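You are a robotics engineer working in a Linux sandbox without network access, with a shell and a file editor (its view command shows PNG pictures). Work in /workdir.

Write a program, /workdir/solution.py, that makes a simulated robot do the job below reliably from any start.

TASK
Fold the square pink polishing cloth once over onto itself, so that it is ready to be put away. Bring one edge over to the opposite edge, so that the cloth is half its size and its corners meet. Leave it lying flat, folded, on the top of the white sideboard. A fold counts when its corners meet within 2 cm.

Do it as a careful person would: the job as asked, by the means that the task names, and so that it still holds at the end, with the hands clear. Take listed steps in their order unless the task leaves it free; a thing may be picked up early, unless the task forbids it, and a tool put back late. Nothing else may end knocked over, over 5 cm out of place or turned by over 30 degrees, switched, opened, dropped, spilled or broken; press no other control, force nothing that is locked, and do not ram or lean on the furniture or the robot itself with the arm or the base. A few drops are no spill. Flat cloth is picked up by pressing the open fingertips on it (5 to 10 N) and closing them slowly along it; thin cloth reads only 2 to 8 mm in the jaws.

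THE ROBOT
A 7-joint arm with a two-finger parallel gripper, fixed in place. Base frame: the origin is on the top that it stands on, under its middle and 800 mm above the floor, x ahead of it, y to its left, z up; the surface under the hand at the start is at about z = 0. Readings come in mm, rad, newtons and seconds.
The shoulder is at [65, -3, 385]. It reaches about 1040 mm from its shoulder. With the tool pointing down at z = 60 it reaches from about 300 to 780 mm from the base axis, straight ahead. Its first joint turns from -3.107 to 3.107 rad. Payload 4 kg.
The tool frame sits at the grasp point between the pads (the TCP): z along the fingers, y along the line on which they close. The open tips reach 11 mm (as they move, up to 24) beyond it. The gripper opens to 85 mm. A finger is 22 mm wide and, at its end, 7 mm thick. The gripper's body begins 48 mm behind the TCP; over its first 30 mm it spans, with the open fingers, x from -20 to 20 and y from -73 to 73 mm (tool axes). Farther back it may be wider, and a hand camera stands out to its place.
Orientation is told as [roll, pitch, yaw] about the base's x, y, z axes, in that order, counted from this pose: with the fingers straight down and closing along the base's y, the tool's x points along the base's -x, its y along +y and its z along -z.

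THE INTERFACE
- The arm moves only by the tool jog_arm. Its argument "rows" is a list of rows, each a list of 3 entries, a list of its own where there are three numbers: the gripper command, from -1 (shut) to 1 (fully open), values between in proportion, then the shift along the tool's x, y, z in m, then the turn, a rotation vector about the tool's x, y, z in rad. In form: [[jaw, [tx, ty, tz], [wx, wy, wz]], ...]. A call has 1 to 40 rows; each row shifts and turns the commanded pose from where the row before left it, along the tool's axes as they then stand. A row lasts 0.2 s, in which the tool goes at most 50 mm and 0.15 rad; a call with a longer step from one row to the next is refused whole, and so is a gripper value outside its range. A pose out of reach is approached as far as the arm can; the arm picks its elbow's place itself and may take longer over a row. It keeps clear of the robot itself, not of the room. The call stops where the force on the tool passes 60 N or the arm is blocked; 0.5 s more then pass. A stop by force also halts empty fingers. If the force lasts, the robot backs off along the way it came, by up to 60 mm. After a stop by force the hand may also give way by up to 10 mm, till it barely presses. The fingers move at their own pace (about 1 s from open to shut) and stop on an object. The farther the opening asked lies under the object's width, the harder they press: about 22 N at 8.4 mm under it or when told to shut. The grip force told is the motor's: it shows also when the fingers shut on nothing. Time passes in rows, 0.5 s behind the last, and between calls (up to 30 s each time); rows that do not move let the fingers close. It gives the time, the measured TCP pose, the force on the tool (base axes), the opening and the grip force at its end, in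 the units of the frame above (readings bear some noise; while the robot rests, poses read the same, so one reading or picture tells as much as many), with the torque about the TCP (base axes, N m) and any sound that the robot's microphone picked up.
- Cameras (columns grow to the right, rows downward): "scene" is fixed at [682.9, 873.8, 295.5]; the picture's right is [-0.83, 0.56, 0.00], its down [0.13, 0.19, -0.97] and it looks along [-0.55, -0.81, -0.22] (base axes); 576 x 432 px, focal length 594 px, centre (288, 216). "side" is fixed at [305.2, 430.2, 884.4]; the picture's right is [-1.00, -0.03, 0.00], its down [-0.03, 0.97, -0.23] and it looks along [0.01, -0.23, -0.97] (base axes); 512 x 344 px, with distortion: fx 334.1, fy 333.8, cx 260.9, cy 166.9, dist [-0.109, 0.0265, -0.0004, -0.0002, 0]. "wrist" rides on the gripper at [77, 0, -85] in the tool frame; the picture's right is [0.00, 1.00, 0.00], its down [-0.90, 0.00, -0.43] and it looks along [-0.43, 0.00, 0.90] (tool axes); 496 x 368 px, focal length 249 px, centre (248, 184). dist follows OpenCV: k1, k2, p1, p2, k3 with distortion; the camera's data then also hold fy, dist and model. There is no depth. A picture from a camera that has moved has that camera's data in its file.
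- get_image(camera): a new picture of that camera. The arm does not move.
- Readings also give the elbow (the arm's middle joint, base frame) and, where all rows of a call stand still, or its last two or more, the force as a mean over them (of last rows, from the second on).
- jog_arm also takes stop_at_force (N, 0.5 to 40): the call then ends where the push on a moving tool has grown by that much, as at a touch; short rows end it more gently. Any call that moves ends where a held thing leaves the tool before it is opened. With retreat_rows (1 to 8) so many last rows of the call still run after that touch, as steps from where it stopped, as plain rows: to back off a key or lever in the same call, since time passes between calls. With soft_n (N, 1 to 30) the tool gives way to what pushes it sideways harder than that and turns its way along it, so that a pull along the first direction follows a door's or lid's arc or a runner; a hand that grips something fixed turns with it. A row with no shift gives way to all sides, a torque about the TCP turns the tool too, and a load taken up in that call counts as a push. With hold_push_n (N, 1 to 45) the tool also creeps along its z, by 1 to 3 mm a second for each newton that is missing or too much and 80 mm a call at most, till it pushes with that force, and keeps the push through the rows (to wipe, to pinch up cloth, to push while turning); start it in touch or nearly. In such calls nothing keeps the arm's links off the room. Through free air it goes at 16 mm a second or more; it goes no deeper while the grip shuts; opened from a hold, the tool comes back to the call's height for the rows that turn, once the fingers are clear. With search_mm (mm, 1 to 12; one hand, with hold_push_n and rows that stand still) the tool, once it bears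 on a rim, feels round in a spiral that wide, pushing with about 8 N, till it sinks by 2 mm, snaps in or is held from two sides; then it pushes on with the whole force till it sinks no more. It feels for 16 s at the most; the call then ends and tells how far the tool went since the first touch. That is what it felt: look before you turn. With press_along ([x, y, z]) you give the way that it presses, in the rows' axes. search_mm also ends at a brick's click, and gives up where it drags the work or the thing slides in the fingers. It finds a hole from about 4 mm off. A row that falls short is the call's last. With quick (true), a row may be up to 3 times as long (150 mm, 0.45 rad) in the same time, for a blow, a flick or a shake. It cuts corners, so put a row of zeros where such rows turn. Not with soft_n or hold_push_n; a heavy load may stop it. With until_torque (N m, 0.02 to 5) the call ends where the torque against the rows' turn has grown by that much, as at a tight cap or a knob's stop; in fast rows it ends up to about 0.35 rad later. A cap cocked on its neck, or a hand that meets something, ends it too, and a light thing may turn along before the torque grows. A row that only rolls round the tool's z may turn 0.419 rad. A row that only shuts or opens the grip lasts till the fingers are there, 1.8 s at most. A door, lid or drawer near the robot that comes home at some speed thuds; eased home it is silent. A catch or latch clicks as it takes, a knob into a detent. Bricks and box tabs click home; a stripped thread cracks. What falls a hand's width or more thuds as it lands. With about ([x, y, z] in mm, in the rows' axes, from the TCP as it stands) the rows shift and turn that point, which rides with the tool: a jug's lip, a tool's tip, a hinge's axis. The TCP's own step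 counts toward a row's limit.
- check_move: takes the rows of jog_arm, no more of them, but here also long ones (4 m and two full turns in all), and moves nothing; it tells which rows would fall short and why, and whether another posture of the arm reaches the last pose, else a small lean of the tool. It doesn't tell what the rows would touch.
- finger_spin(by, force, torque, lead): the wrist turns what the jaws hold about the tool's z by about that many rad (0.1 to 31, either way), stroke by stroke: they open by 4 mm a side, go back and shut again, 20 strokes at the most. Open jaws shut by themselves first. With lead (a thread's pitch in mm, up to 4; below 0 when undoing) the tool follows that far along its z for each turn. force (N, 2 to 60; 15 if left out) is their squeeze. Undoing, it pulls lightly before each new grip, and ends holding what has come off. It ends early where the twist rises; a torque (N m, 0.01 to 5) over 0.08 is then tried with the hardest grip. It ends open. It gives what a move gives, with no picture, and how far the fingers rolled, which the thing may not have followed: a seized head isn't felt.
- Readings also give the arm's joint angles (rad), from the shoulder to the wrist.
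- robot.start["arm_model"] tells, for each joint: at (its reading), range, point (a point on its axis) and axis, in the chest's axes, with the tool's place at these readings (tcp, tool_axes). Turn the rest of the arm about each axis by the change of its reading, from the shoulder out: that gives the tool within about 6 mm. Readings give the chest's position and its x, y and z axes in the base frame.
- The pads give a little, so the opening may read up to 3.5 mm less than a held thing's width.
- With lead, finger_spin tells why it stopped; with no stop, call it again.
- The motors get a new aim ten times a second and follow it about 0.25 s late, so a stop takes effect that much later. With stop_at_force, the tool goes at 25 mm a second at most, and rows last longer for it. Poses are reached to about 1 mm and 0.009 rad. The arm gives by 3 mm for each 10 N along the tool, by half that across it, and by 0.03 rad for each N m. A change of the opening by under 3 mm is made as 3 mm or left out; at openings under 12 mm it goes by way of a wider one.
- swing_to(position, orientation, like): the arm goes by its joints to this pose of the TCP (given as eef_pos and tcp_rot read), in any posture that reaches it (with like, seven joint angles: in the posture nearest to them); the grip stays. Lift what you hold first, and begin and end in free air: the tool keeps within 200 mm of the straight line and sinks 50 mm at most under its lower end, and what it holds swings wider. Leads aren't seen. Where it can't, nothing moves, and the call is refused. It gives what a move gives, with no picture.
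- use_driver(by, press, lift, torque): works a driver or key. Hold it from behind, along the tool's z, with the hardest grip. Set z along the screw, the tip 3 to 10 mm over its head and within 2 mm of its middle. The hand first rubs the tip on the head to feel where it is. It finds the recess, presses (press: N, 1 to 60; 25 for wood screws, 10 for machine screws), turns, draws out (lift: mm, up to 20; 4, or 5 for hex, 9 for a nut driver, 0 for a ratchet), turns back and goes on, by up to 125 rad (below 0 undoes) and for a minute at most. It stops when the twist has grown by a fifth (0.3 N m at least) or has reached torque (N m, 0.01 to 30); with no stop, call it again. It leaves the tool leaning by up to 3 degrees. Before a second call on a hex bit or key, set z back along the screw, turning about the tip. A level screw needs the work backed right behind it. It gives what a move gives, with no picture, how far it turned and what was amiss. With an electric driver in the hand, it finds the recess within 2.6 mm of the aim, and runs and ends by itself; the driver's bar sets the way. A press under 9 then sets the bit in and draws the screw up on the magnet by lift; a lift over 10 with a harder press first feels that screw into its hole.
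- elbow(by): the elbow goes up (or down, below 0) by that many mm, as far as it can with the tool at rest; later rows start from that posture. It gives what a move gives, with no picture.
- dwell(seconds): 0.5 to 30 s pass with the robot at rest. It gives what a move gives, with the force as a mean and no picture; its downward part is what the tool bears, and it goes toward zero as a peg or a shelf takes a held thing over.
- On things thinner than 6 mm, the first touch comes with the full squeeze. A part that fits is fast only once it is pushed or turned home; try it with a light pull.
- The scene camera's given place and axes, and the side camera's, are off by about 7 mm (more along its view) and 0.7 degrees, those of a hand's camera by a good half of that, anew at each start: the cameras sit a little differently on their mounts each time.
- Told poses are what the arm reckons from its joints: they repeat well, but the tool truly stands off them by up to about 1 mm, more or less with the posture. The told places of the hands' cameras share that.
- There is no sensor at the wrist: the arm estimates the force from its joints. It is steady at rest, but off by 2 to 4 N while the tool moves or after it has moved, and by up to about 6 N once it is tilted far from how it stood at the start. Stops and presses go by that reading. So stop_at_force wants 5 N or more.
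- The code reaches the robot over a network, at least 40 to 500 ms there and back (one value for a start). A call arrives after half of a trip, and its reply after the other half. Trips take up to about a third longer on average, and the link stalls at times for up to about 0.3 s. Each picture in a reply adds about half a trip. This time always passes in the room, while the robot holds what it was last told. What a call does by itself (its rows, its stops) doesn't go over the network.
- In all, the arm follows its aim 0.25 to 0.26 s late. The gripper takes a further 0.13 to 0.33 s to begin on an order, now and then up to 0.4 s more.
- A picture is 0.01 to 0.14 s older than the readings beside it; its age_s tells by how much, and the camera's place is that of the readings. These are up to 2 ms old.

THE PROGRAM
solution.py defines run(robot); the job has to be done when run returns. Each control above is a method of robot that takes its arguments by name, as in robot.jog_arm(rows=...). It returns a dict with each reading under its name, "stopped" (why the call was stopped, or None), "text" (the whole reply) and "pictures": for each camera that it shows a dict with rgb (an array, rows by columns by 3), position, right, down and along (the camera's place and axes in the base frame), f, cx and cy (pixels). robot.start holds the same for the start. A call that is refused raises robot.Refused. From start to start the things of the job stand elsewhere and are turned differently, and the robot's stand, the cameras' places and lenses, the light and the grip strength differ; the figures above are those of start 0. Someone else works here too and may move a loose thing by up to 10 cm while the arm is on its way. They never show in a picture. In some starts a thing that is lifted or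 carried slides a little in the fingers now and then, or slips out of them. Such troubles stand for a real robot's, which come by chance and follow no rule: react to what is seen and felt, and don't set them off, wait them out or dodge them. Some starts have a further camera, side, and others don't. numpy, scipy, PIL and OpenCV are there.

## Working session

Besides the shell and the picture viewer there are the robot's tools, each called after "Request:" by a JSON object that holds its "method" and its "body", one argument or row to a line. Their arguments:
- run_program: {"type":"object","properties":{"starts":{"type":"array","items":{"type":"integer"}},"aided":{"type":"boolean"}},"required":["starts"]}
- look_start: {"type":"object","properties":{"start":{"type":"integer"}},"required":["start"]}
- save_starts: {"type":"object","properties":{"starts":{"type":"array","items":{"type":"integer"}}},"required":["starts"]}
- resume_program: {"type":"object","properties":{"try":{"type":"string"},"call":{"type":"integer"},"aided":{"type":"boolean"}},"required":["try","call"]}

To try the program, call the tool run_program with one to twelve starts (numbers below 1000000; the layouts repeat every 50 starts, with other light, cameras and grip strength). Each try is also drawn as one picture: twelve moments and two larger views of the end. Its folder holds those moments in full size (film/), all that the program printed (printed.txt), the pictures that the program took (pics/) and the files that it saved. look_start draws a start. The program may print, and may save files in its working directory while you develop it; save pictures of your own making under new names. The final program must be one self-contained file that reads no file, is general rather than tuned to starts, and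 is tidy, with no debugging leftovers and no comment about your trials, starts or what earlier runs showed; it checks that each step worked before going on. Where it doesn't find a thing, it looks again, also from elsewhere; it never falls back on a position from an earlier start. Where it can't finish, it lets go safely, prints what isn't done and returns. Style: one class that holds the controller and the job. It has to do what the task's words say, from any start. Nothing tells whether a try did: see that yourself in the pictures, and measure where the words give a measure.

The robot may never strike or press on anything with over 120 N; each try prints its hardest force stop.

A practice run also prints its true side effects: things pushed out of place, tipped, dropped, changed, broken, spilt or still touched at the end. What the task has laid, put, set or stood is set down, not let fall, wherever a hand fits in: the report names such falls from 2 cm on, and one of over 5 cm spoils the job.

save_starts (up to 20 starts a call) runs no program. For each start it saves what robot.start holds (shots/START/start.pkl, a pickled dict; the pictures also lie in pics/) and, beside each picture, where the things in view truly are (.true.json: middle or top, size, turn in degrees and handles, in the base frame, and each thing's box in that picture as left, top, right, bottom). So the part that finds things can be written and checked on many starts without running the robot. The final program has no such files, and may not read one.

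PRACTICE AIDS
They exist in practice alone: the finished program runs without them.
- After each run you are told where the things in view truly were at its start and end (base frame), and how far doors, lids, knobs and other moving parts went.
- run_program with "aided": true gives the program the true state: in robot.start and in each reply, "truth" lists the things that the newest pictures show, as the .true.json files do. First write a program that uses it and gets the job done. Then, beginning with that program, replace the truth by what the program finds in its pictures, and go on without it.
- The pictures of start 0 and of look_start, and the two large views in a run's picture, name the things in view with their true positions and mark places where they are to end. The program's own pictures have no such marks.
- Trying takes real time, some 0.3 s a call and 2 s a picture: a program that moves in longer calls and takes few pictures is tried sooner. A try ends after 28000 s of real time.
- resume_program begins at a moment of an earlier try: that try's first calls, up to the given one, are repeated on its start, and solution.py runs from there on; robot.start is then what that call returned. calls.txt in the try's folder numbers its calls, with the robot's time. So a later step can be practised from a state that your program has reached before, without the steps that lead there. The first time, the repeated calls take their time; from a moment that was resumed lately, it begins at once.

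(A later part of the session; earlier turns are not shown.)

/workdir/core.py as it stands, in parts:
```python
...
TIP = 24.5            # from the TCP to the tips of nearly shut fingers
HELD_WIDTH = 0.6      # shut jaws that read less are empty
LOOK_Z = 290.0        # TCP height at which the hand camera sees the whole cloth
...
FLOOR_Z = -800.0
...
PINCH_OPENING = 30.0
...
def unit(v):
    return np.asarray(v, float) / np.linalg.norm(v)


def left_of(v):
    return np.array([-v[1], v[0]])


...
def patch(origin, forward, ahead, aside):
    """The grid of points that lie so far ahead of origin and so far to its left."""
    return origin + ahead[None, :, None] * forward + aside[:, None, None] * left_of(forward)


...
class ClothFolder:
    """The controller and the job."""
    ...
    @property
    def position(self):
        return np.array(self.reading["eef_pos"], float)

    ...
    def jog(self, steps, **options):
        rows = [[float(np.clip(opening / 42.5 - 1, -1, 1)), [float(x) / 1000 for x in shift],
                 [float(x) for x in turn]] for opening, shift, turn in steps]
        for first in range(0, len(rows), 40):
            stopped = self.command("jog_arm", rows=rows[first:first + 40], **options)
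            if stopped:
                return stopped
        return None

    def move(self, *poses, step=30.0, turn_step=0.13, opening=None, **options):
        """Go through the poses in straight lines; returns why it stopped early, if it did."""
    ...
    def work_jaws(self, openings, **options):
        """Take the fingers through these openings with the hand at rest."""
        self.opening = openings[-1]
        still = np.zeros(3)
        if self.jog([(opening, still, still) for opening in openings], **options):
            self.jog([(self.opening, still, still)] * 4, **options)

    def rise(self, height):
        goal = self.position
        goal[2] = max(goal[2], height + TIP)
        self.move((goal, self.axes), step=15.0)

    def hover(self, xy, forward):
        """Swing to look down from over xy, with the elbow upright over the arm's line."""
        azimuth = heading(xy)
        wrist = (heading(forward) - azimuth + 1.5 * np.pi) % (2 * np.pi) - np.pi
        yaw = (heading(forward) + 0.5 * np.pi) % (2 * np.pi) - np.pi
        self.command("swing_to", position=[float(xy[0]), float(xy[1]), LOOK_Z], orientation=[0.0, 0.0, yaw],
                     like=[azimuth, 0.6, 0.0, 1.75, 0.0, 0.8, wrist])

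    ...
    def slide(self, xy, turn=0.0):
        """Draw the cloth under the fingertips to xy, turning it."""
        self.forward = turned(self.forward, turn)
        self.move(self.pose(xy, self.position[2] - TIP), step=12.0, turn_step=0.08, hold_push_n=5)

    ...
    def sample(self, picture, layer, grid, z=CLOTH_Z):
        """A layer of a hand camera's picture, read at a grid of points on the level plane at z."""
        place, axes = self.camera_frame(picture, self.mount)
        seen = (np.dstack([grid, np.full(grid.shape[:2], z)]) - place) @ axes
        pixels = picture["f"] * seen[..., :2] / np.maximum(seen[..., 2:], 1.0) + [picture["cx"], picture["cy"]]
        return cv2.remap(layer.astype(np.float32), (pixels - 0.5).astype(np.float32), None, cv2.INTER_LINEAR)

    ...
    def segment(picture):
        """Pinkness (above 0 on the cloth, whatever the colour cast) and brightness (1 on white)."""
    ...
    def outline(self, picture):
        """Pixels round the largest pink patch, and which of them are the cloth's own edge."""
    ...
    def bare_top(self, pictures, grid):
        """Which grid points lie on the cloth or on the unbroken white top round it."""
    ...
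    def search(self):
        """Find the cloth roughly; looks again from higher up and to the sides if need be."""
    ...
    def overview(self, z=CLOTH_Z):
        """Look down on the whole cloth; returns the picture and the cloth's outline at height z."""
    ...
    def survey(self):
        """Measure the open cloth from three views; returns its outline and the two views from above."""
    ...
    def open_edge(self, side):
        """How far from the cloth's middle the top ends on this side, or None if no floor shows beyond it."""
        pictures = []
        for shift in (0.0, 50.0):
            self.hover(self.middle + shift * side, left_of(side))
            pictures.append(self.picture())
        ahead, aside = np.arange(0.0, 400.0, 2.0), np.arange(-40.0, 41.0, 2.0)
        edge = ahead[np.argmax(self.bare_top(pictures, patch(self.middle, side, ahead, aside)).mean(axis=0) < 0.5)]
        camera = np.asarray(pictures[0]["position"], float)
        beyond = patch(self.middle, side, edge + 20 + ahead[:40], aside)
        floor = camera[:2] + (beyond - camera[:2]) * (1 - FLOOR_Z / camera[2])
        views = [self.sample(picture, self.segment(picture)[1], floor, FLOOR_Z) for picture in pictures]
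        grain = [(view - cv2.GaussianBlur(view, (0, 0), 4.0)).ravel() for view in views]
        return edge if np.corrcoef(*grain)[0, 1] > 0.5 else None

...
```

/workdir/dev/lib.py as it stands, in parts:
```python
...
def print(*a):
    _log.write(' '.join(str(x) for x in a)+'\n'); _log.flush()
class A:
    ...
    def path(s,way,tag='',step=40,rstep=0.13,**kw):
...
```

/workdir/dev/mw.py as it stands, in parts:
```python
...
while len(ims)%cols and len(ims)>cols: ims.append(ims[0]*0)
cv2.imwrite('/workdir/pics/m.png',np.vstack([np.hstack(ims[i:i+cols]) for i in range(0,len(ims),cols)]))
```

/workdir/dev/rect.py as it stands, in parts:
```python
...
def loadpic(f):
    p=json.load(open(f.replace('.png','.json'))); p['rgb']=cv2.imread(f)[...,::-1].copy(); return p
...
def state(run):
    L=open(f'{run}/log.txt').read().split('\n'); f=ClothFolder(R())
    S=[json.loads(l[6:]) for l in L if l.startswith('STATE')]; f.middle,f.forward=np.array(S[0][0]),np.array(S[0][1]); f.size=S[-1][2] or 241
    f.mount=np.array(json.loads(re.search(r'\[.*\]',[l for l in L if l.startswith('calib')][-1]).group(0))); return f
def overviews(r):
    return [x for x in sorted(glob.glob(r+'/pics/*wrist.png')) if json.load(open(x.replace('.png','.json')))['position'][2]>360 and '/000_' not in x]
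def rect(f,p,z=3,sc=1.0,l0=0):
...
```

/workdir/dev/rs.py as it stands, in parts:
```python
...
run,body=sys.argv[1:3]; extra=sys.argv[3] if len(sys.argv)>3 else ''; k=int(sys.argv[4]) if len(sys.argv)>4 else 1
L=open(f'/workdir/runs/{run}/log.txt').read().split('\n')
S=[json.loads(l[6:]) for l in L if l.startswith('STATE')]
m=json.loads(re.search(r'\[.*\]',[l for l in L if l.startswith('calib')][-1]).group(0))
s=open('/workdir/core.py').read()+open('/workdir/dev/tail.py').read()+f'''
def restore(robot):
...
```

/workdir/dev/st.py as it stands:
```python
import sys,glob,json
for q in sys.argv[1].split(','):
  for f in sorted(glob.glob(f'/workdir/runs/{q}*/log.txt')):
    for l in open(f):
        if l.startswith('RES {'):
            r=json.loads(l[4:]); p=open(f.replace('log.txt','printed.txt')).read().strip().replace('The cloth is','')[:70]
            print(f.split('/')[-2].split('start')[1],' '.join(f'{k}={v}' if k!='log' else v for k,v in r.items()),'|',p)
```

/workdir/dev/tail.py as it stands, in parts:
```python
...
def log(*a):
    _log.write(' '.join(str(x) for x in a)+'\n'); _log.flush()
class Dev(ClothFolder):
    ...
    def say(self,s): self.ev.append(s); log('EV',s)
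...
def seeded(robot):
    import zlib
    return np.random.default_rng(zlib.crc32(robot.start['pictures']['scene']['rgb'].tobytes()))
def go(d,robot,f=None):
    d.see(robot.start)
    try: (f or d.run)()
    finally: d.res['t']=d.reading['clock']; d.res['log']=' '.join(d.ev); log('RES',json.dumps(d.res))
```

```bash
cd /workdir && cat > dev/t5.py <<'E'
import sys; sys.path.insert(0,'/workdir/dev'); from rect import *
out=[]
for r in sorted(glob.glob('/workdir/runs/04[15]*')):
    L=open(r+'/log.txt').read().split('\n'); f=state(r)
    fs=[x for x in sorted(glob.glob(r+'/pics/*wrist.png')) if '/000_' not in x]; n=-1
    for l in L:
        if l.startswith('  pic wrist'): n+=1
        if l.startswith('STATE'): S=json.loads(l[6:]); f.middle=np.array(S[0]); f.forward=unit(S[1])
        if l.startswith('EV edge'):
            P=[loadpic(fs[n-1]),loadpic(fs[n])]; side=unit(np.array(P[1]['position'][:2])-P[0]['position'][:2])
            ahead, aside = np.arange(0.0, 400.0, 2.0), np.arange(-40.0, 41.0, 2.0)
            edge = ahead[np.argmax(f.bare_top(P, patch(f.middle, side, ahead, aside)).mean(axis=0) < 0.5)]
            camera = np.asarray(P[0]["position"], float); beyond = patch(f.middle, side, edge + 20 + ahead[:40], aside)
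            floor = camera[:2] + (beyond - camera[:2]) * (1 - FLOOR_Z / camera[2])
            views = [f.sample(p, f.segment(p)[1], floor, FLOOR_Z) for p in P]
            grain = [(v - cv2.GaussianBlur(v, (0, 0), 4.0)).ravel() for v in views]
            print(r[-3:],l[3:],'front' if side[1]>0 else 'wall',edge,'corr %.2f'%np.corrcoef(*grain)[0,1],'bright %.2f %.2f'%(views[0].mean(),views[1].mean()))
            if r.endswith('045_start206') and len(out)<2: out.append(np.hstack([cv2.resize(p['rgb'][...,::-1],(372,276)) for p in P]+[cv2.cvtColor(cv2.resize((np.vstack(views)*255).clip(0,255).astype(np.uint8),(138,276)),8)]))
r='/workdir/runs/045_start256'; p=loadpic(overviews(r)[-1]); f=state(r); px,cl=f.outline(p); im=p['rgb'][...,::-1].copy()
for q in px[~cl]: cv2.circle(im,tuple(np.round(q).astype(int).tolist()),1,(0,0,255),-1)
print(cl.mean())
cv2.imwrite('/workdir/pics/m.png',np.hstack([np.vstack(out),cv2.resize(im[10:230,180:340],(400,552))]))
E
python3 dev/t5.py
```

```text
203 edge212.0 front 212.0 corr 0.64 bright 0.24 0.26
203 edge192.0 front 194.0 corr 0.90 bright 0.24 0.26
203 edge172.0 front 172.0 corr 0.64 bright 0.24 0.30
203 edgeNone front 148.0 corr 0.32 bright 0.34 0.38
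203 edge212.0 wall 212.0 corr 0.85 bright 0.29 0.36
253 edge202.0 front 202.0 corr 0.64 bright 0.18 0.18
253 edge198.0 front 198.0 corr 0.68 bright 0.17 0.22
253 edge180.0 front 180.0 corr 0.76 bright 0.22 0.23
253 edge160.0 front 160.0 corr 0.62 bright 0.22 0.25
203 edge210.0 front 210.0 corr 0.61 bright 0.23 0.28
206 edgeNone front 198.0 corr 0.47 bright 0.17 0.18
206 edge188.0 wall 188.0 corr 0.76 bright 0.25 0.31
206 edge198.0 front 198.0 corr 0.60 bright 0.17 0.18
206 edge184.0 wall 184.0 corr 0.73 bright 0.25 0.31
210 edge208.0 front 208.0 corr 0.52 bright 0.19 0.20
253 edgeNone front 202.0 corr 0.31 bright 0.18 0.19
253 edge188.0 wall 188.0 corr 0.84 bright 0.26 0.31
253 edgeNone front 202.0 corr 0.46 bright 0.18 0.20
253 edge160.0 wall 160.0 corr 0.61 bright 0.31 0.40
302 edge204.0 front 204.0 corr 0.63 bright 0.16 0.18
0.9530916844349681
```

View /workdir/pics/m.png

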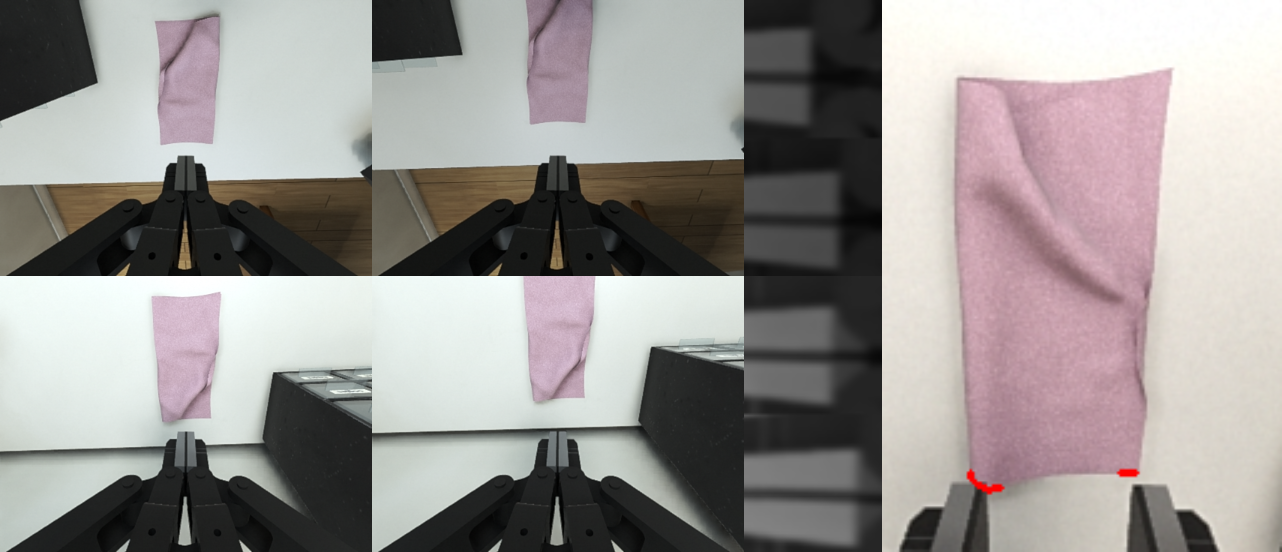

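```bash
cd /workdir && python3 - <<'E'
s=open('core.py').read()
s=s.replace('''        """Swing to look down from over xy, with the elbow upright over the arm's line."""
''','''        """Swing to look down from over xy, the fingers out of the view and the elbow over the arm's line."""
        if self.opening < FULL_OPENING - 5:
            self.work_jaws([FULL_OPENING])
''')
s=s.replace('''HELD_WIDTH = 0.6 ''','''FULL_OPENING = 85.0
HELD_WIDTH = 0.6 ''')
s=s.replace('np.clip(opening / 42.5 - 1, -1, 1)','np.clip(2 * opening / FULL_OPENING - 1, -1, 1)')
open('core.py','w').write(s)
E
cat > dev/g4.py <<'E'
def run(robot):
    d=Dev(robot)
    def f():
        d.search(); d.survey(); d.work_jaws([0.0])
        for s in (d.left,-d.left): d.open_edge(s)
    go(d,robot,f)
E
cat core.py dev/tail.py dev/g4.py > solution.py
```

```text
(no output)
```

Request:
{"method": "run_program", "body": {
  "starts": [206,253,302,203,159],
  "aided": true
}}

```text
start 206: the program ran to its end; ended at 51 s after 17 calls; force stops 0; side effects: none; picture: runs/046_start206/film.png
truly, at the start (base frame, mm): polishing cloth middle [439.0, 309.0, 1.0], its own corners [[432.0, 484.0, 1.0], [268.0, 309.0, 1.0], [443.0, 142.0, 1.0], [606.0, 317.0, 1.0]], 100% lying open; sideboard top top [406.0, 301.0, 0.0], turned -135.0 degrees
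truly, at the end (base frame, mm): polishing cloth middle [439.0, 309.0, 1.0], its own corners [[432.0, 484.0, 1.0], [268.0, 309.0, 1.0], [443.0, 142.0, 1.0], [606.0, 317.0, 1.0]], 100% lying open; sideboard top top [406.0, 301.0, 0.0], turned -135.0 degrees; top right findings cabinet drawer middle [700.0, 438.0, 248.0], slid to 0.0 (shut 0.0, open 125.0); second right findings cabinet drawer middle [700.0, 438.0, 175.0], slid to 0.0 (shut 0.0, open 125.0); third right findings cabinet drawer middle [700.0, 438.0, 102.0], slid to 0.0 (shut 0.0, open 125.0); top third findings cabinet drawer middle [768.0, 507.0, 248.0], slid to 0.0 (shut 0.0, open 125.0); bottom right findings cabinet drawer middle [700.0, 438.0, 29.0], slid to 0.0 (shut 0.0, open 125.0); second third findings cabinet drawer middle [768.0, 507.0, 175.0], slid to 0.0 (shut 0.0, open 125.0); third third findings cabinet drawer middle [768.0, 507.0, 102.0], slid to 0.0 (shut 0.0, open 125.0)
truly, parts that move: top right findings cabinet drawer slides from 0 (shut) to 125 (open) mm: 0 at the start, 0 to 0 on the way, 0 at the end; second right findings cabinet drawer slides from 0 (shut) to 125 (open) mm: 0 at the start, 0 to 0 on the way, 0 at the end; third right findings cabinet drawer slides from 0 (shut) to 125 (open) mm: 0 at the start, 0 to 0 on the way, 0 at the end; top third findings cabinet drawer slides from 0 (shut) to 125 (open) mm: 0 at the start, 0 to 0 on the way, 0 at the end; bottom right findings cabinet drawer slides from 0 (shut) to 125 (open) mm: 0 at the start, 0 to 0 on the way, 0 at the end; second third findings cabinet drawer slides from 0 (shut) to 125 (open) mm: 0 at the start, 0 to 0 on the way, 0 at the end; third third findings cabinet drawer slides from 0 (shut) to 125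 (open) mm: 0 at the start, 0 to 0 on the way, 0 at the end

start 253: the program ran to its end; ended at 53 s after 17 calls; force stops 0; side effects: none; picture: runs/046_start253/film.png
truly, at the start (base frame, mm): polishing cloth middle [403.0, 344.0, 1.0], its own corners [[396.0, 519.0, 1.0], [233.0, 345.0, 1.0], [408.0, 178.0, 1.0], [571.0, 352.0, 1.0]], 100% lying open; sideboard top top [370.0, 337.0, 0.0], turned -135.0 degrees
truly, at the end (base frame, mm): polishing cloth middle [403.0, 344.0, 1.0], its own corners [[396.0, 519.0, 1.0], [233.0, 345.0, 1.0], [408.0, 178.0, 1.0], [571.0, 352.0, 1.0]], 100% lying open; sideboard top top [370.0, 337.0, 0.0], turned -135.0 degrees; top right findings cabinet drawer middle [664.0, 474.0, 248.0], slid to 0.0 (shut 0.0, open 125.0); second right findings cabinet drawer middle [664.0, 474.0, 175.0], slid to 0.0 (shut 0.0, open 125.0); third right findings cabinet drawer middle [664.0, 474.0, 102.0], slid to 0.0 (shut 0.0, open 125.0); top third findings cabinet drawer middle [733.0, 542.0, 248.0], slid to 0.0 (shut 0.0, open 125.0); bottom right findings cabinet drawer middle [664.0, 474.0, 29.0], slid to 0.0 (shut 0.0, open 125.0); second third findings cabinet drawer middle [733.0, 542.0, 175.0], slid to 0.0 (shut 0.0, open 125.0); third third findings cabinet drawer middle [733.0, 542.0, 102.0], slid to 0.0 (shut 0.0, open 125.0)
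truly, parts that move: top right findings cabinet drawer slides from 0 (shut) to 125 (open) mm: 0 at the start, 0 to 0 on the way, 0 at the end; second right findings cabinet drawer slides from 0 (shut) to 125 (open) mm: 0 at the start, 0 to 0 on the way, 0 at the end; third right findings cabinet drawer slides from 0 (shut) to 125 (open) mm: 0 at the start, 0 to 0 on the way, 0 at the end; top third findings cabinet drawer slides from 0 (shut) to 125 (open) mm: 0 at the start, 0 to 0 on the way, 0 at the end; bottom right findings cabinet drawer slides from 0 (shut) to 125 (open) mm: 0 at the start, 0 to 0 on the way, 0 at the end; second third findings cabinet drawer slides from 0 (shut) to 125 (open) mm: 0 at the start, 0 to 0 on the way, 0 at the end; third third findings cabinet drawer slides from 0 (shut) to 125 (open) mm: 0 at the start, 0 to 0 on the way, 0 at the end; top sideboard drawer slides from 0 (shut) to 308 (open) mm: 0 at the start, 0 to 0 on the way, 0 at the end

start 302: the program ran to its end; ended at 53 s after 17 calls; force stops 0; side effects: none; picture: runs/046_start302/film.png
truly, at the start (base frame, mm): polishing cloth middle [474.0, 344.0, 1.0], its own corners [[467.0, 519.0, 1.0], [304.0, 345.0, 1.0], [479.0, 178.0, 1.0], [642.0, 352.0, 1.0]], 100% lying open; sideboard top top [441.0, 337.0, 0.0], turned -135.0 degrees
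truly, at the end (base frame, mm): polishing cloth middle [474.0, 344.0, 1.0], its own corners [[467.0, 519.0, 1.0], [304.0, 345.0, 1.0], [479.0, 178.0, 1.0], [642.0, 352.0, 1.0]], 100% lying open; sideboard top top [441.0, 337.0, 0.0], turned -135.0 degrees; second right findings cabinet drawer middle [735.0, 474.0, 175.0], slid to 0.0 (shut 0.0, open 125.0); third right findings cabinet drawer middle [735.0, 474.0, 102.0], slid to 0.0 (shut 0.0, open 125.0); bottom right findings cabinet drawer middle [735.0, 474.0, 29.0], slid to 0.0 (shut 0.0, open 125.0)
truly, parts that move: second right findings cabinet drawer slides from 0 (shut) to 125 (open) mm: 0 at the start, 0 to 0 on the way, 0 at the end; third right findings cabinet drawer slides from 0 (shut) to 125 (open) mm: 0 at the start, 0 to 0 on the way, 0 at the end; bottom right findings cabinet drawer slides from 0 (shut) to 125 (open) mm: 0 at the start, 0 to 0 on the way, 0 at the end; top sideboard drawer slides from 0 (shut) to 308 (open) mm: 0 at the start, 0 to 0 on the way, 0 at the end

start 203: the program ran to its end; ended at 53 s after 17 calls; force stops 0; side effects: none; picture: runs/046_start203/film.png
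truly, at the start (base frame, mm): polishing cloth middle [403.0, 344.0, 1.0], its own corners [[396.0, 519.0, 1.0], [233.0, 345.0, 1.0], [408.0, 178.0, 1.0], [571.0, 352.0, 1.0]], 100% lying open; sideboard top top [371.0, 337.0, 0.0], turned -135.0 degrees
truly, at the end (base frame, mm): polishing cloth middle [403.0, 344.0, 1.0], its own corners [[396.0, 519.0, 1.0], [233.0, 345.0, 1.0], [408.0, 178.0, 1.0], [571.0, 352.0, 1.0]], 100% lying open; sideboard top top [371.0, 337.0, 0.0], turned -135.0 degrees; top right findings cabinet drawer middle [664.0, 473.0, 248.0], slid to 0.0 (shut 0.0, open 125.0); second right findings cabinet drawer middle [664.0, 473.0, 175.0], slid to 0.0 (shut 0.0, open 125.0); third right findings cabinet drawer middle [664.0, 473.0, 102.0], slid to 0.0 (shut 0.0, open 125.0); bottom right findings cabinet drawer middle [664.0, 473.0, 29.0], slid to 0.0 (shut 0.0, open 125.0); second third findings cabinet drawer middle [733.0, 542.0, 175.0], slid to 0.0 (shut 0.0, open 125.0); third third findings cabinet drawer middle [733.0, 542.0, 102.0], slid to 0.0 (shut 0.0, open 125.0)
truly, parts that move: top right findings cabinet drawer slides from 0 (shut) to 125 (open) mm: 0 at the start, 0 to 0 on the way, 0 at the end; second right findings cabinet drawer slides from 0 (shut) to 125 (open) mm: 0 at the start, 0 to 0 on the way, 0 at the end; third right findings cabinet drawer slides from 0 (shut) to 125 (open) mm: 0 at the start, 0 to 0 on the way, 0 at the end; bottom right findings cabinet drawer slides from 0 (shut) to 125 (open) mm: 0 at the start, 0 to 0 on the way, 0 at the end; second third findings cabinet drawer slides from 0 (shut) to 125 (open) mm: 0 at the start, 0 to 0 on the way, 0 at the end; third third findings cabinet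 drawer slides from 0 (shut) to 125 (open) mm: 0 at the start, 0 to 0 on the way, 0 at the end; top sideboard drawer slides from 0 (shut) to 308 (open) mm: 0 at the start, 0 to 0 on the way, 0 at the end

start 159: the program ran to its end; ended at 58 s after 17 calls; force stops 0; side effects: none; picture: runs/046_start159/film.png
truly, at the start (base frame, mm): polishing cloth middle [474.0, 344.0, 1.0], its own corners [[467.0, 519.0, 1.0], [304.0, 345.0, 1.0], [479.0, 178.0, 1.0], [642.0, 352.0, 1.0]], 100% lying open; sideboard top top [441.0, 337.0, 0.0], turned -135.0 degrees; top right findings cabinet drawer middle [735.0, 474.0, 248.0], slid to 0.0 (shut 0.0, open 125.0); second right findings cabinet drawer middle [735.0, 474.0, 175.0], slid to 0.0 (shut 0.0, open 125.0)
truly, at the end (base frame, mm): polishing cloth middle [474.0, 344.0, 1.0], its own corners [[467.0, 519.0, 1.0], [304.0, 345.0, 1.0], [479.0, 178.0, 1.0], [642.0, 352.0, 1.0]], 100% lying open; sideboard top top [441.0, 337.0, 0.0], turned -135.0 degrees; top right findings cabinet drawer middle [735.0, 474.0, 248.0], slid to 0.0 (shut 0.0, open 125.0); second right findings cabinet drawer middle [735.0, 474.0, 175.0], slid to 0.0 (shut 0.0, open 125.0); third right findings cabinet drawer middle [735.0, 474.0, 102.0], slid to 0.0 (shut 0.0, open 125.0); top third findings cabinet drawer middle [803.0, 542.0, 248.0], slid to 0.0 (shut 0.0, open 125.0); bottom right findings cabinet drawer middle [735.0, 474.0, 29.0], slid to 0.0 (shut 0.0, open 125.0); second third findings cabinet drawer middle [803.0, 542.0, 175.0], slid to 0.0 (shut 0.0, open 125.0); third third findings cabinet drawer middle [803.0, 542.0, 102.0], slid to 0.0 (shut 0.0, open 125.0)
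truly, parts that move: top right findings cabinet drawer slides from 0 (shut) to 125 (open) mm: 0 at the start, 0 to 0 on the way, 0 at the end; second right findings cabinet drawer slides from 0 (shut) to 125 (open) mm: 0 at the start, 0 to 0 on the way, 0 at the end; third right findings cabinet drawer slides from 0 (shut) to 125 (open) mm: 0 at the start, 0 to 0 on the way, 0 at the end; top third findings cabinet drawer slides from 0 (shut) to 125 (open) mm: 0 at the start, 0 to 0 on the way, 0 at the end; bottom right findings cabinet drawer slides from 0 (shut) to 125 (open) mm: 0 at the start, 0 to 0 on the way, 0 at the end; second third findings cabinet drawer slides from 0 (shut) to 125 (open) mm: 0 at the start, 0 to 0 on the way, 0 at the end; third third findings cabinet drawer slides from 0 (shut) to 125 (open) mm: 0 at the start, 0 to 0 on the way, 0 at the end; top sideboard drawer slides from 0 (shut) to 308 (open) mm: 0 at the start, 0 to 0 on the way, 0 at the end
```

```bash
cd /workdir && sed -i "s#runs/04\[15\]\*#runs/046*#; s#045_start206') and#046_start206') and#" dev/t5.py && python3 dev/t5.py
```

```text
159 edge218.0 front 216.0 corr 0.96 bright 0.45 0.46
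159 edgeNone wall 192.0 corr 0.02 bright 0.70 0.75
203 edge220.0 front 220.0 corr 0.95 bright 0.58 0.67
203 edgeNone wall 190.0 corr 0.15 bright 0.80 0.79
206 edge220.0 front 216.0 corr 0.95 bright 0.47 0.47
206 edgeNone wall 192.0 corr -0.02 bright 0.69 0.77
253 edge218.0 front 218.0 corr 0.96 bright 0.45 0.45
253 edgeNone wall 190.0 corr 0.01 bright 0.72 0.83
302 edge218.0 front 216.0 corr 0.90 bright 0.44 0.44
302 edgeNone wall 192.0 corr 0.06 bright 0.68 0.77
0.9530916844349681
```

```bash
cd /workdir && sed -i 's/np.corrcoef(\*grain)\[0, 1\] > 0.5 /np.corrcoef(*grain)[0, 1] > 0.6 /' core.py && cat > dev/g5.py <<'E'
class D2(Dev):
    late=False
    def shove(self):
        r=self.r; keep=(self.middle,self.forward); u=unit([1,1])
        while True:
            o=r.uniform(-100,100,2); t=r.uniform(-.75,.75)*(r.random()<.7); half=121*(abs(np.cos(t))+abs(np.sin(t)))
            if 40<np.linalg.norm(o)<100 and o[1]-half>-182 and o[1]+half<235 and o[0]+half<220: break
        self.say('SHOVE%.0f,%.0f,%.2f'%(*o,t))
        ClothFolder.touch_down(self,self.middle,70.); ClothFolder.slide(self,self.middle+o[0]*u+o[1]*left_of(u),t); self.rise(60); self.middle,self.forward=keep
    def touch_down(self,xy,opening,clear=12.):
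        if self.late and opening==PINCH_OPENING: self.late=False; self.shove()
        super().touch_down(xy,opening,clear)
def run(robot):
    d=D2(robot); d.r=seeded(robot)
    def f():
        if d.r.random()<.5: d.late=True
        else:
            d.search(); d.overview(); d.shove(); d.move((np.array(robot.start['eef_pos']),d.axes)); d.middle=d.forward=None
        d.run()
    go(d,robot,f)
E
cat core.py dev/tail.py dev/g5.py > solution.py
```

```text
(no output)
```

Request:
{"method": "run_program", "body": {
  "starts": [200,202,203,206,253,256,302],
  "aided": true
}}

```text
start 200: the program ran to its end; ended at 134 s after 66 calls; force stops 0; side effects: none; picture: runs/047_start200/film.png
truly, at the start (base frame, mm): polishing cloth middle [403.0, 273.0, 1.0], its own corners [[396.0, 448.0, 1.0], [233.0, 274.0, 1.0], [408.0, 107.0, 1.0], [571.0, 282.0, 1.0]], 100% lying open; sideboard top top [370.0, 266.0, 0.0], turned -135.0 degrees; top sideboard drawer middle [324.0, 313.0, -170.0], slid to 0.0 (shut 0.0, open 308.0)
truly, at the end (base frame, mm): polishing cloth middle [404.0, 333.0, 2.0], its own corners [[356.0, 463.0, 1.0], [360.0, 460.0, 3.0], [527.0, 291.0, 4.0], [525.0, 290.0, 1.0]], 51% lying open; sideboard top top [370.0, 266.0, 0.0], turned -135.0 degrees; top right findings cabinet drawer middle [664.0, 403.0, 248.0], slid to 0.0 (shut 0.0, open 125.0); second right findings cabinet drawer middle [664.0, 403.0, 175.0], slid to 0.0 (shut 0.0, open 125.0); third right findings cabinet drawer middle [664.0, 403.0, 102.0], slid to 0.0 (shut 0.0, open 125.0); top third findings cabinet drawer middle [733.0, 472.0, 248.0], slid to 0.0 (shut 0.0, open 125.0); second third findings cabinet drawer middle [733.0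, 472.0, 175.0], slid to 0.0 (shut 0.0, open 125.0); bottom right findings cabinet drawer middle [664.0, 403.0, 29.0], slid to 0.0 (shut 0.0, open 125.0); third third findings cabinet drawer middle [733.0, 472.0, 102.0], slid to 0.0 (shut 0.0, open 125.0); bottom third findings cabinet drawer middle [733.0, 472.0, 29.0], slid to 0.0 (shut 0.0, open 125.0)
truly, parts that move: top sideboard drawer slides from 0 (shut) to 308 (open) mm: 0 at the start, 0 to 0 on the way, 0 at the end; top right findings cabinet drawer slides from 0 (shut) to 125 (open) mm: 0 at the start, 0 to 0 on the way, 0 at the end; second right findings cabinet drawer slides from 0 (shut) to 125 (open) mm: 0 at the start, 0 to 0 on the way, 0 at the end; third right findings cabinet drawer slides from 0 (shut) to 125 (open) mm: 0 at the start, 0 to 0 on the way, 0 at the end; top third findings cabinet drawer slides from 0 (shut) to 125 (open) mm: 0 at the start, 0 to 0 on the way, 0 at the end; bottom right findings cabinet drawer slides from 0 (shut) to 125 (open) mm: 0 at the start, 0 to 0 on the way, 0 at the end; second third findings cabinet drawer slides from 0 (shut) to 125 (open) mm: 0 at the start, 0 to 0 on the way, 0 at the end; third third findings cabinet drawer slides from 0 (shut) to 125 (open) mm: 0 at the start, 0 to 0 on the way, 0 at the end
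The cloth is folded and lies flat.

start 202: the program ran to its end; ended at 142 s after 64 calls; force stops 0; side effects: none; picture: runs/047_start202/film.png
truly, at the start (base frame, mm): polishing cloth middle [474.0, 344.0, 1.0], its own corners [[467.0, 519.0, 1.0], [304.0, 345.0, 1.0], [479.0, 178.0, 1.0], [642.0, 352.0, 1.0]], 100% lying open; sideboard top top [441.0, 337.0, 0.0], turned -135.0 degrees; top sideboard drawer middle [394.0, 383.0, -170.0], slid to 0.0 (shut 0.0, open 308.0)
truly, at the end (base frame, mm): polishing cloth middle [510.0, 347.0, 2.0], its own corners [[463.0, 477.0, 1.0], [464.0, 474.0, 3.0], [633.0, 306.0, 4.0], [631.0, 303.0, 1.0]], 51% lying open; sideboard top top [441.0, 337.0, 0.0], turned -135.0 degrees; top right findings cabinet drawer middle [735.0, 473.0, 248.0], slid to 0.0 (shut 0.0, open 125.0); second right findings cabinet drawer middle [735.0, 473.0, 175.0], slid to 0.0 (shut 0.0, open 125.0); third right findings cabinet drawer middle [735.0, 473.0, 102.0], slid to 0.0 (shut 0.0, open 125.0); top third findings cabinet drawer middle [804.0, 542.0, 248.0], slid to 0.0 (shut 0.0, open 125.0); bottom right findings cabinet drawer middle [735.0, 473.0, 29.0], slid to 0.0 (shut 0.0, open 125.0); second third findings cabinet drawer middle [804.0, 542.0, 175.0], slid to 0.0 (shut 0.0, open 125.0); third third findings cabinet drawer middle [804.0, 542.0, 102.0], slid to 0.0 (shut 0.0, open 125.0); bottom third findings cabinet drawer middle [804.0, 542.0, 29.0], slid to 0.0 (shut 0.0, open 125.0); top second findings cabinet drawer middle [872.0, 611.0, 248.0], slid to 0.0 (shut 0.0, open 125.0)
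truly, parts that move: top sideboard drawer slides from 0 (shut) to 308 (open) mm: 0 at the start, 0 to 0 on the way, 0 at the end; top right findings cabinet drawer slides from 0 (shut) to 125 (open) mm: 0 at the start, 0 to 0 on the way, 0 at the end; second right findings cabinet drawer slides from 0 (shut) to 125 (open) mm: 0 at the start, 0 to 0 on the way, 0 at the end; third right findings cabinet drawer slides from 0 (shut) to 125 (open) mm: 0 at the start, 0 to 0 on the way, 0 at the end; top third findings cabinet drawer slides from 0 (shut) to 125 (open) mm: 0 at the start, 0 to 0 on the way, 0 at the end; bottom right findings cabinet drawer slides from 0 (shut) to 125 (open) mm: 0 at the start, 0 to 0 on the way, 0 at the end; second third findings cabinet drawer slides from 0 (shut) to 125 (open) mm: 0 at the start, 0 to 0 on the way, 0 at the end; third third findings cabinet drawer slides from 0 (shut) to 125 (open) mm: 0 at the start, 0 to 0 on the way, 0 at the end
The cloth is folded and lies flat.

start 203: the program ran to its end; ended at 130 s after 50 calls; force stops 0; side effects: none; picture: runs/047_start203/film.png
truly, at the start (base frame, mm): polishing cloth middle [403.0, 344.0, 1.0], its own corners [[396.0, 519.0, 1.0], [233.0, 345.0, 1.0], [408.0, 178.0, 1.0], [571.0, 352.0, 1.0]], 100% lying open; sideboard top top [371.0, 337.0, 0.0], turned -135.0 degrees
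truly, at the end (base frame, mm): polishing cloth middle [438.0, 357.0, 2.0], its own corners [[427.0, 526.0, 1.0], [320.0, 407.0, 1.0], [488.0, 244.0, 7.0], [601.0, 359.0, 1.0]], 85% lying open; sideboard top top [371.0, 337.0, 0.0], turned -135.0 degrees; top sideboard drawer middle [324.0, 383.0, -170.0], slid to 0.0 (shut 0.0, open 308.0); third right findings cabinet drawer middle [664.0, 473.0, 102.0], slid to 0.0 (shut 0.0, open 125.0); bottom right findings cabinet drawer middle [664.0, 473.0, 29.0], slid to 0.0 (shut 0.0, open 125.0); second right findings cabinet drawer middle [664.0, 473.0, 175.0], slid to 0.0 (shut 0.0, open 125.0); top right findings cabinet drawer middle [664.0, 473.0, 248.0], slid to 0.0 (shut 0.0, open 125.0); third third findings cabinet drawer middle [733.0, 542.0, 102.0], slid to 0.0 (shut 0.0, open 125.0); bottom third findings cabinet drawer middle [733.0, 542.0, 29.0], slid to 0.0 (shut 0.0, open 125.0); second third findings cabinet drawer middle [733.0, 542.0, 175.0], slid to 0.0 (shut 0.0, open 125.0)
truly, parts that move: top right findings cabinet drawer slides from 0 (shut) to 125 (open) mm: 0 at the start, 0 to 0 on the way, 0 at the end; second right findings cabinet drawer slides from 0 (shut) to 125 (open) mm: 0 at the start, 0 to 0 on the way, 0 at the end; third right findings cabinet drawer slides from 0 (shut) to 125 (open) mm: 0 at the start, 0 to 0 on the way, 0 at the end; bottom right findings cabinet drawer slides from 0 (shut) to 125 (open) mm: 0 at the start, 0 to 0 on the way, 0 at the end; second third findings cabinet drawer slides from 0 (shut) to 125 (open) mm: 0 at the start, 0 to 0 on the way, 0 at the end; third third findings cabinet drawer slides from 0 (shut) to 125 (open) mm: 0 at the start, 0 to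 0 on the way, 0 at the end; top sideboard drawer slides from 0 (shut) to 308 (open) mm: 0 at the start, 0 to 0 on the way, 0 at the end; bottom third findings cabinet drawer slides from 0 (shut) to 125 (open) mm: 0 at the start, 0 to 0 on the way, 0 at the end
The cloth is not properly folded: the arm was blocked.

start 206: the program ran to its end; ended at 109 s after 51 calls; force stops 0; side effects: none; picture: runs/047_start206/film.png
truly, at the start (base frame, mm): polishing cloth middle [439.0, 309.0, 1.0], its own corners [[432.0, 484.0, 1.0], [268.0, 309.0, 1.0], [443.0, 142.0, 1.0], [606.0, 317.0, 1.0]], 100% lying open; sideboard top top [406.0, 301.0, 0.0], turned -135.0 degrees
truly, at the end (base frame, mm): polishing cloth middle [435.0, 290.0, 2.0], its own corners [[392.0, 422.0, 1.0], [393.0, 419.0, 3.0], [556.0, 246.0, 4.0], [555.0, 243.0, 1.0]], 51% lying open; sideboard top top [406.0, 301.0, 0.0], turned -135.0 degrees; top right findings cabinet drawer middle [700.0, 438.0, 248.0], slid to 0.0 (shut 0.0, open 125.0); second right findings cabinet drawer middle [700.0, 438.0, 175.0], slid to 0.0 (shut 0.0, open 125.0); third right findings cabinet drawer middle [700.0, 438.0, 102.0], slid to 0.0 (shut 0.0, open 125.0); top third findings cabinet drawer middle [768.0, 507.0, 248.0], slid to 0.0 (shut 0.0, open 125.0); bottom right findings cabinet drawer middle [700.0, 438.0, 29.0], slid to 0.0 (shut 0.0, open 125.0); second third findings cabinet drawer middle [768.0, 507.0, 175.0], slid to 0.0 (shut 0.0, open 125.0); third third findings cabinet drawer middle [768.0, 507.0, 102.0], slid to 0.0 (shut 0.0, open 125.0)
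truly, parts that move: top right findings cabinet drawer slides from 0 (shut) to 125 (open) mm: 0 at the start, 0 to 0 on the way, 0 at the end; second right findings cabinet drawer slides from 0 (shut) to 125 (open) mm: 0 at the start, 0 to 0 on the way, 0 at the end; third right findings cabinet drawer slides from 0 (shut) to 125 (open) mm: 0 at the start, 0 to 0 on the way, 0 at the end; top third findings cabinet drawer slides from 0 (shut) to 125 (open) mm: 0 at the start, 0 to 0 on the way, 0 at the end; bottom right findings cabinet drawer slides from 0 (shut) to 125 (open) mm: 0 at the start, 0 to 0 on the way, 0 at the end; second third findings cabinet drawer slides from 0 (shut) to 125 (open) mm: 0 at the start, 0 to 0 on the way, 0 at the end; third third findings cabinet drawer slides from 0 (shut) to 125 (open) mm: 0 at the start, 0 to 0 on the way, 0 at the end; bottom third findings cabinet drawer slides from 0 (shut) to 125 (open) mm: 0 at the start, 0 to 0 on the way, 0 at the end
The cloth is folded and lies flat.

start 253: the program ran to its end; ended at 138 s after 63 calls; force stops 0; side effects: none; picture: runs/047_start253/film.png
truly, at the start (base frame, mm): polishing cloth middle [403.0, 344.0, 1.0], its own corners [[396.0, 519.0, 1.0], [233.0, 345.0, 1.0], [408.0, 178.0, 1.0], [571.0, 352.0, 1.0]], 100% lying open; sideboard top top [370.0, 337.0, 0.0], turned -135.0 degrees
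truly, at the end (base frame, mm): polishing cloth middle [488.0, 368.0, 2.0], its own corners [[442.0, 498.0, 1.0], [444.0, 495.0, 3.0], [611.0, 326.0, 4.0], [610.0, 324.0, 1.0]], 52% lying open; sideboard top top [370.0, 337.0, 0.0], turned -135.0 degrees; top right findings cabinet drawer middle [664.0, 474.0, 248.0], slid to 0.0 (shut 0.0, open 125.0); second right findings cabinet drawer middle [664.0, 474.0, 175.0], slid to 0.0 (shut 0.0, open 125.0); third right findings cabinet drawer middle [664.0, 474.0, 102.0], slid to 0.0 (shut 0.0, open 125.0); top third findings cabinet drawer middle [733.0, 542.0, 248.0], slid to 0.0 (shut 0.0, open 125.0); second third findings cabinet drawer middle [733.0, 542.0, 175.0], slid to 0.0 (shut 0.0, open 125.0); bottom right findings cabinet drawer middle [664.0, 474.0, 29.0], slid to 0.0 (shut 0.0, open 125.0); third third findings cabinet drawer middle [733.0, 542.0, 102.0], slid to 0.0 (shut 0.0, open 125.0); top second findings cabinet drawer middle [801.0, 611.0, 248.0], slid to 0.0 (shut 0.0, open 125.0); bottom third findings cabinet drawer middle [733.0, 542.0, 29.0], slid to 0.0 (shut 0.0, open 125.0); second second findings cabinet drawer middle [801.0, 611.0, 175.0], slid to 0.0 (shut 0.0, open 125.0); third second findings cabinet drawer middle [801.0, 611.0, 102.0], slid to 0.0 (shut 0.0, open 125.0)
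truly, parts that move: top right findings cabinet drawer slides from 0 (shut) to 125 (open) mm: 0 at the start, 0 to 0 on the way, 0 at the end; second right findings cabinet drawer slides from 0 (shut) to 125 (open) mm: 0 at the start, 0 to 0 on the way, 0 at the end; third right findings cabinet drawer slides from 0 (shut) to 125 (open) mm: 0 at the start, 0 to 0 on the way, 0 at the end; top third findings cabinet drawer slides from 0 (shut) to 125 (open) mm: 0 at the start, 0 to 0 on the way, 0 at the end; bottom right findings cabinet drawer slides from 0 (shut) to 125 (open) mm: 0 at the start, 0 to 0 on the way, 0 at the end; second third findings cabinet drawer slides from 0 (shut) to 125 (open) mm: 0 at the start, 0 to 0 on the way, 0 at the end; third third findings cabinet drawer slides from 0 (shut) to 125 (open) mm: 0 at the start, 0 to 0 on the way, 0 at the end; top sideboard drawer slides from 0 (shut) to 308 (open) mm: 0 at the start, 0 to 0 on the way, 0 at the end
The cloth is folded and lies flat.

start 256: the program ran to its end; ended at 58 s after 24 calls; force stops 0; side effects: none; picture: runs/047_start256/film.png
truly, at the start (base frame, mm): polishing cloth middle [439.0, 309.0, 1.0], its own corners [[431.0, 484.0, 1.0], [268.0, 309.0, 1.0], [443.0, 143.0, 1.0], [606.0, 317.0, 1.0]], 100% lying open; sideboard top top [406.0, 301.0, 0.0], turned -135.0 degrees
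truly, at the end (base frame, mm): polishing cloth middle [468.0, 351.0, 1.0], its own corners [[495.0, 524.0, 1.0], [302.0, 384.0, 1.0], [439.0, 188.0, 1.0], [634.0, 326.0, 1.0]], 100% lying open; sideboard top top [406.0, 301.0, 0.0], turned -135.0 degrees; bottom right findings cabinet drawer middle [700.0, 438.0, 29.0], slid to 0.0 (shut 0.0, open 125.0); third right findings cabinet drawer middle [700.0, 438.0, 102.0], slid to 0.0 (shut 0.0, open 125.0); second right findings cabinet drawer middle [700.0, 438.0, 175.0], slid to 0.0 (shut 0.0, open 125.0); top right findings cabinet drawer middle [700.0, 438.0, 248.0], slid to 0.0 (shut 0.0, open 125.0); second third findings cabinet drawer middle [768.0, 507.0, 175.0], slid to 0.0 (shut 0.0, open 125.0); top third findings cabinet drawer middle [768.0, 507.0, 248.0], slid to 0.0 (shut 0.0, open 125.0)
truly, parts that move: top right findings cabinet drawer slides from 0 (shut) to 125 (open) mm: 0 at the start, 0 to 0 on the way, 0 at the end; second right findings cabinet drawer slides from 0 (shut) to 125 (open) mm: 0 at the start, 0 to 0 on the way, 0 at the end; third right findings cabinet drawer slides from 0 (shut) to 125 (open) mm: 0 at the start, 0 to 0 on the way, 0 at the end; top third findings cabinet drawer slides from 0 (shut) to 125 (open) mm: 0 at the start, 0 to 0 on the way, 0 at the end; bottom right findings cabinet drawer slides from 0 (shut) to 125 (open) mm: 0 at the start, 0 to 0 on the way, 0 at the end; second third findings cabinet drawer slides from 0 (shut) to 125 (open) mm: 0 at the start, 0 to 0 on the way, 0 at the end; top second findings cabinet drawer slides from 0 (shut) to 125 (open) mm: 0 at the start, 0 to 0 on the way, 0 at the end
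The cloth is not properly folded: the arm was blocked.
The hand is not clear of it: the arm was blocked.

start 302: the program ran to its end; ended at 177 s after 78 calls; force stops 0; side effects: none; picture: runs/047_start302/film.png
truly, at the start (base frame, mm): polishing cloth middle [474.0, 344.0, 1.0], its own corners [[467.0, 519.0, 1.0], [304.0, 345.0, 1.0], [479.0, 178.0, 1.0], [642.0, 352.0, 1.0]], 100% lying open; sideboard top top [441.0, 337.0, 0.0], turned -135.0 degrees
truly, at the end (base frame, mm): polishing cloth middle [465.0, 413.0, 2.0], its own corners [[409.0, 539.0, 1.0], [412.0, 537.0, 3.0], [591.0, 380.0, 4.0], [589.0, 378.0, 1.0]], 52% lying open; sideboard top top [441.0, 337.0, 0.0], turned -135.0 degrees; second right findings cabinet drawer middle [735.0, 474.0, 175.0], slid to 0.0 (shut 0.0, open 125.0); third right findings cabinet drawer middle [735.0, 474.0, 102.0], slid to 0.0 (shut 0.0, open 125.0); second third findings cabinet drawer middle [803.0, 542.0, 175.0], slid to 0.0 (shut 0.0, open 125.0); bottom right findings cabinet drawer middle [735.0, 474.0, 29.0], slid to 0.0 (shut 0.0, open 125.0); third third findings cabinet drawer middle [803.0, 542.0, 102.0], slid to 0.0 (shut 0.0, open 125.0)
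truly, parts that move: second right findings cabinet drawer slides from 0 (shut) to 125 (open) mm: 0 at the start, 0 to 0 on the way, 0 at the end; third right findings cabinet drawer slides from 0 (shut) to 125 (open) mm: 0 at the start, 0 to 0 on the way, 0 at the end; bottom right findings cabinet drawer slides from 0 (shut) to 125 (open) mm: 0 at the start, 0 to 0 on the way, 0 at the end; top sideboard drawer slides from 0 (shut) to 308 (open) mm: 0 at the start, 0 to 0 on the way, 0 at the end; middle sideboard drawer slides from 0 (shut) to 308 (open) mm: 0 at the start, 0 to 0 on the way, 0 at the end; bottom third findings cabinet drawer slides from 0 (shut) to 125 (open) mm: 0 at the start, 0 to 0 on the way, 0 at the end; third third findings cabinet drawer slides from 0 (shut) to 125 (open) mm: 0 at the start, 0 to 0 on the way, 0 at the end; top right findings cabinet drawer slides from 0 (shut) to 125 (open) mm: 0 at the start, 0 to 0 on the way, 0 at the end
The cloth is folded and lies flat.
```

```bash
cd /workdir && python3 dev/st.py 047
```

```text
200 ev=-151 t=133.5 SHOVE-44,78,0.00 slide53/0.0 pinch22.7/-11.2 w2.0 gap-2[[1,1],[2,-5]]z15 sh0.03/0.04 gap3[[2,-1],[1,-5]]z10 |  folded and lies flat.
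202 ev=-185 t=141.2 SHOVE-20,-51,-0.00 slide30/0.0 pinch20.8/-10.0 w2.0 gap-1[[3,1],[-1,-5]]z14 sh0.04/0.04 gap3[[4,1],[-1,-3]]z10 |  folded and lies flat.
203 ev=-76 t=130.2 SHOVE74,-25,-0.00 pinch-51.3/14.1 moved gap250[[-238,-4],[-238,-5]]z2 slide38/0.0 pinch20.0/-12.5 w2.1 |  not properly folded: the arm was blocked.
206 ev=-195 t=108.6 SHOVE-63,-7,-0.04 pinch21.6/-12.5 w1.9 gap-2[[2,2],[-1,-4]]z14 sh0.03/0.04 gap2[[3,1],[-1,-3]]z11 |  folded and lies flat.
253 ev=-164 t=137.7 SHOVE29,-43,-0.02 pinch-5.9/31.0 moved gap251[[-240,-4],[-240,-4]]z2 pinch22.2/-11.7 w2.1 gap-0[[2,2],[-2,-4]]z14 sh0.04/0.04 gap3[[2,1],[-1,-4]]z11 |  folded and lies flat.
256 ev=-140 t=58.1 SHOVE66,5,-0.20 pinch21.8/-11.8 w1.7 |  not properly folded: the arm was blocked.
The hand is not clear of it
302 ev=-102 t=177.1 SHOVE-7,92,-0.00 pinch26.5/-106.2 moved gap250[[-239,-5],[-238,-5]]z2 slide46/0.0 pinch21.1/-11.2 w1.5 gap-1[[2,0],[2,-6]]z15 sh0.03/0.04 gap3[[3,0],[0,-4]]z10 |  folded and lies flat.
```

```bash
cd /workdir && tail -8 runs/047_start203/log.txt | cut -c1-170; tail -8 runs/047_start256/log.txt | cut -c1-170; ls runs/047_start203/film | tr '\n' ' '; python3 - <<'E'
import cv2,glob,numpy as np
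ims=[cv2.resize(cv2.imread(f),(560,420)) for r in ('047_start203','047_start256') for f in sorted(glob.glob(f'/workdir/runs/{r}/film/*'))[11:12]]
cv2.imwrite('/workdir/pics/m.png',np.hstack(ims))
E
```

```text
EV pinch20.0/-12.5
  jog_arm t 123.0 [365.6, 267.3, 25.2] [0.009, 0.002, -0.766] w 2.1 ev -69 
EV w2.1
  jog_arm t 126.0 [411.8, 316.3, 29.7] [-0.7, -0.003, -0.773] w 2.1 ev -52 
  jog_arm t 127.1 [412.9, 317.4, 29.9] [-0.7, -0.007, -0.772] w 2.1 ev -53 stopped in row 3: the arm was blocked (forearm on something outside); 
  jog_arm t 129.0 [412.7, 317.6, 31.1] [-0.7, -0.007, -0.772] w 29.9 ev -52 
  jog_arm t 130.2 [412.8, 316.9, 72.7] [-0.7, -0.007, -0.772] w 29.9 ev -53 
RES {"ev": -76, "t": 130.2, "log": "SHOVE74,-25,-0.00 pinch-51.3/14.1 moved gap250[[-238,-4],[-238,-5]]z2 slide38/0.0 pinch20.0/-12.5 w2.1"}
  pic wrist [[505, 531, 1], [311, 393, 1], [449, 194, 1], [644, 333, 1]] 2.0 1.0
EV pinch21.8/-11.8
  jog_arm t 51.2 [388.0, 284.0, 25.1] [0.005, -0.002, -0.964] w 1.7 ev -41 
EV w1.7
  jog_arm t 53.6 [420.3, 307.0, 35.9] [-0.716, 0.001, -0.958] w 1.7 ev -85 stopped in row 9: the arm was blocked (forearm on something outside); 
  jog_arm t 57.0 [418.2, 305.7, 37.8] [-0.726, 0.002, -0.958] w 29.5 ev -85 
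  jog_arm t 58.1 [421.3, 308.2, 45.1] [-0.708, 0.007, -0.956] w 29.5 ev -85 stopped in row 3: the arm was blocked; the commanded pose is now the m
RES {"ev": -140, "t": 58.1, "log": "SHOVE66,5,-0.20 pinch21.8/-11.8 w1.7"}
00_0s.png 01_13s.png 02_28s.png 03_34s.png 04_47s.png 05_59s.png 06_74s.png 07_80s.png 08_102s.png 09_109s.png 10_130s.png 11_130s.png 
```

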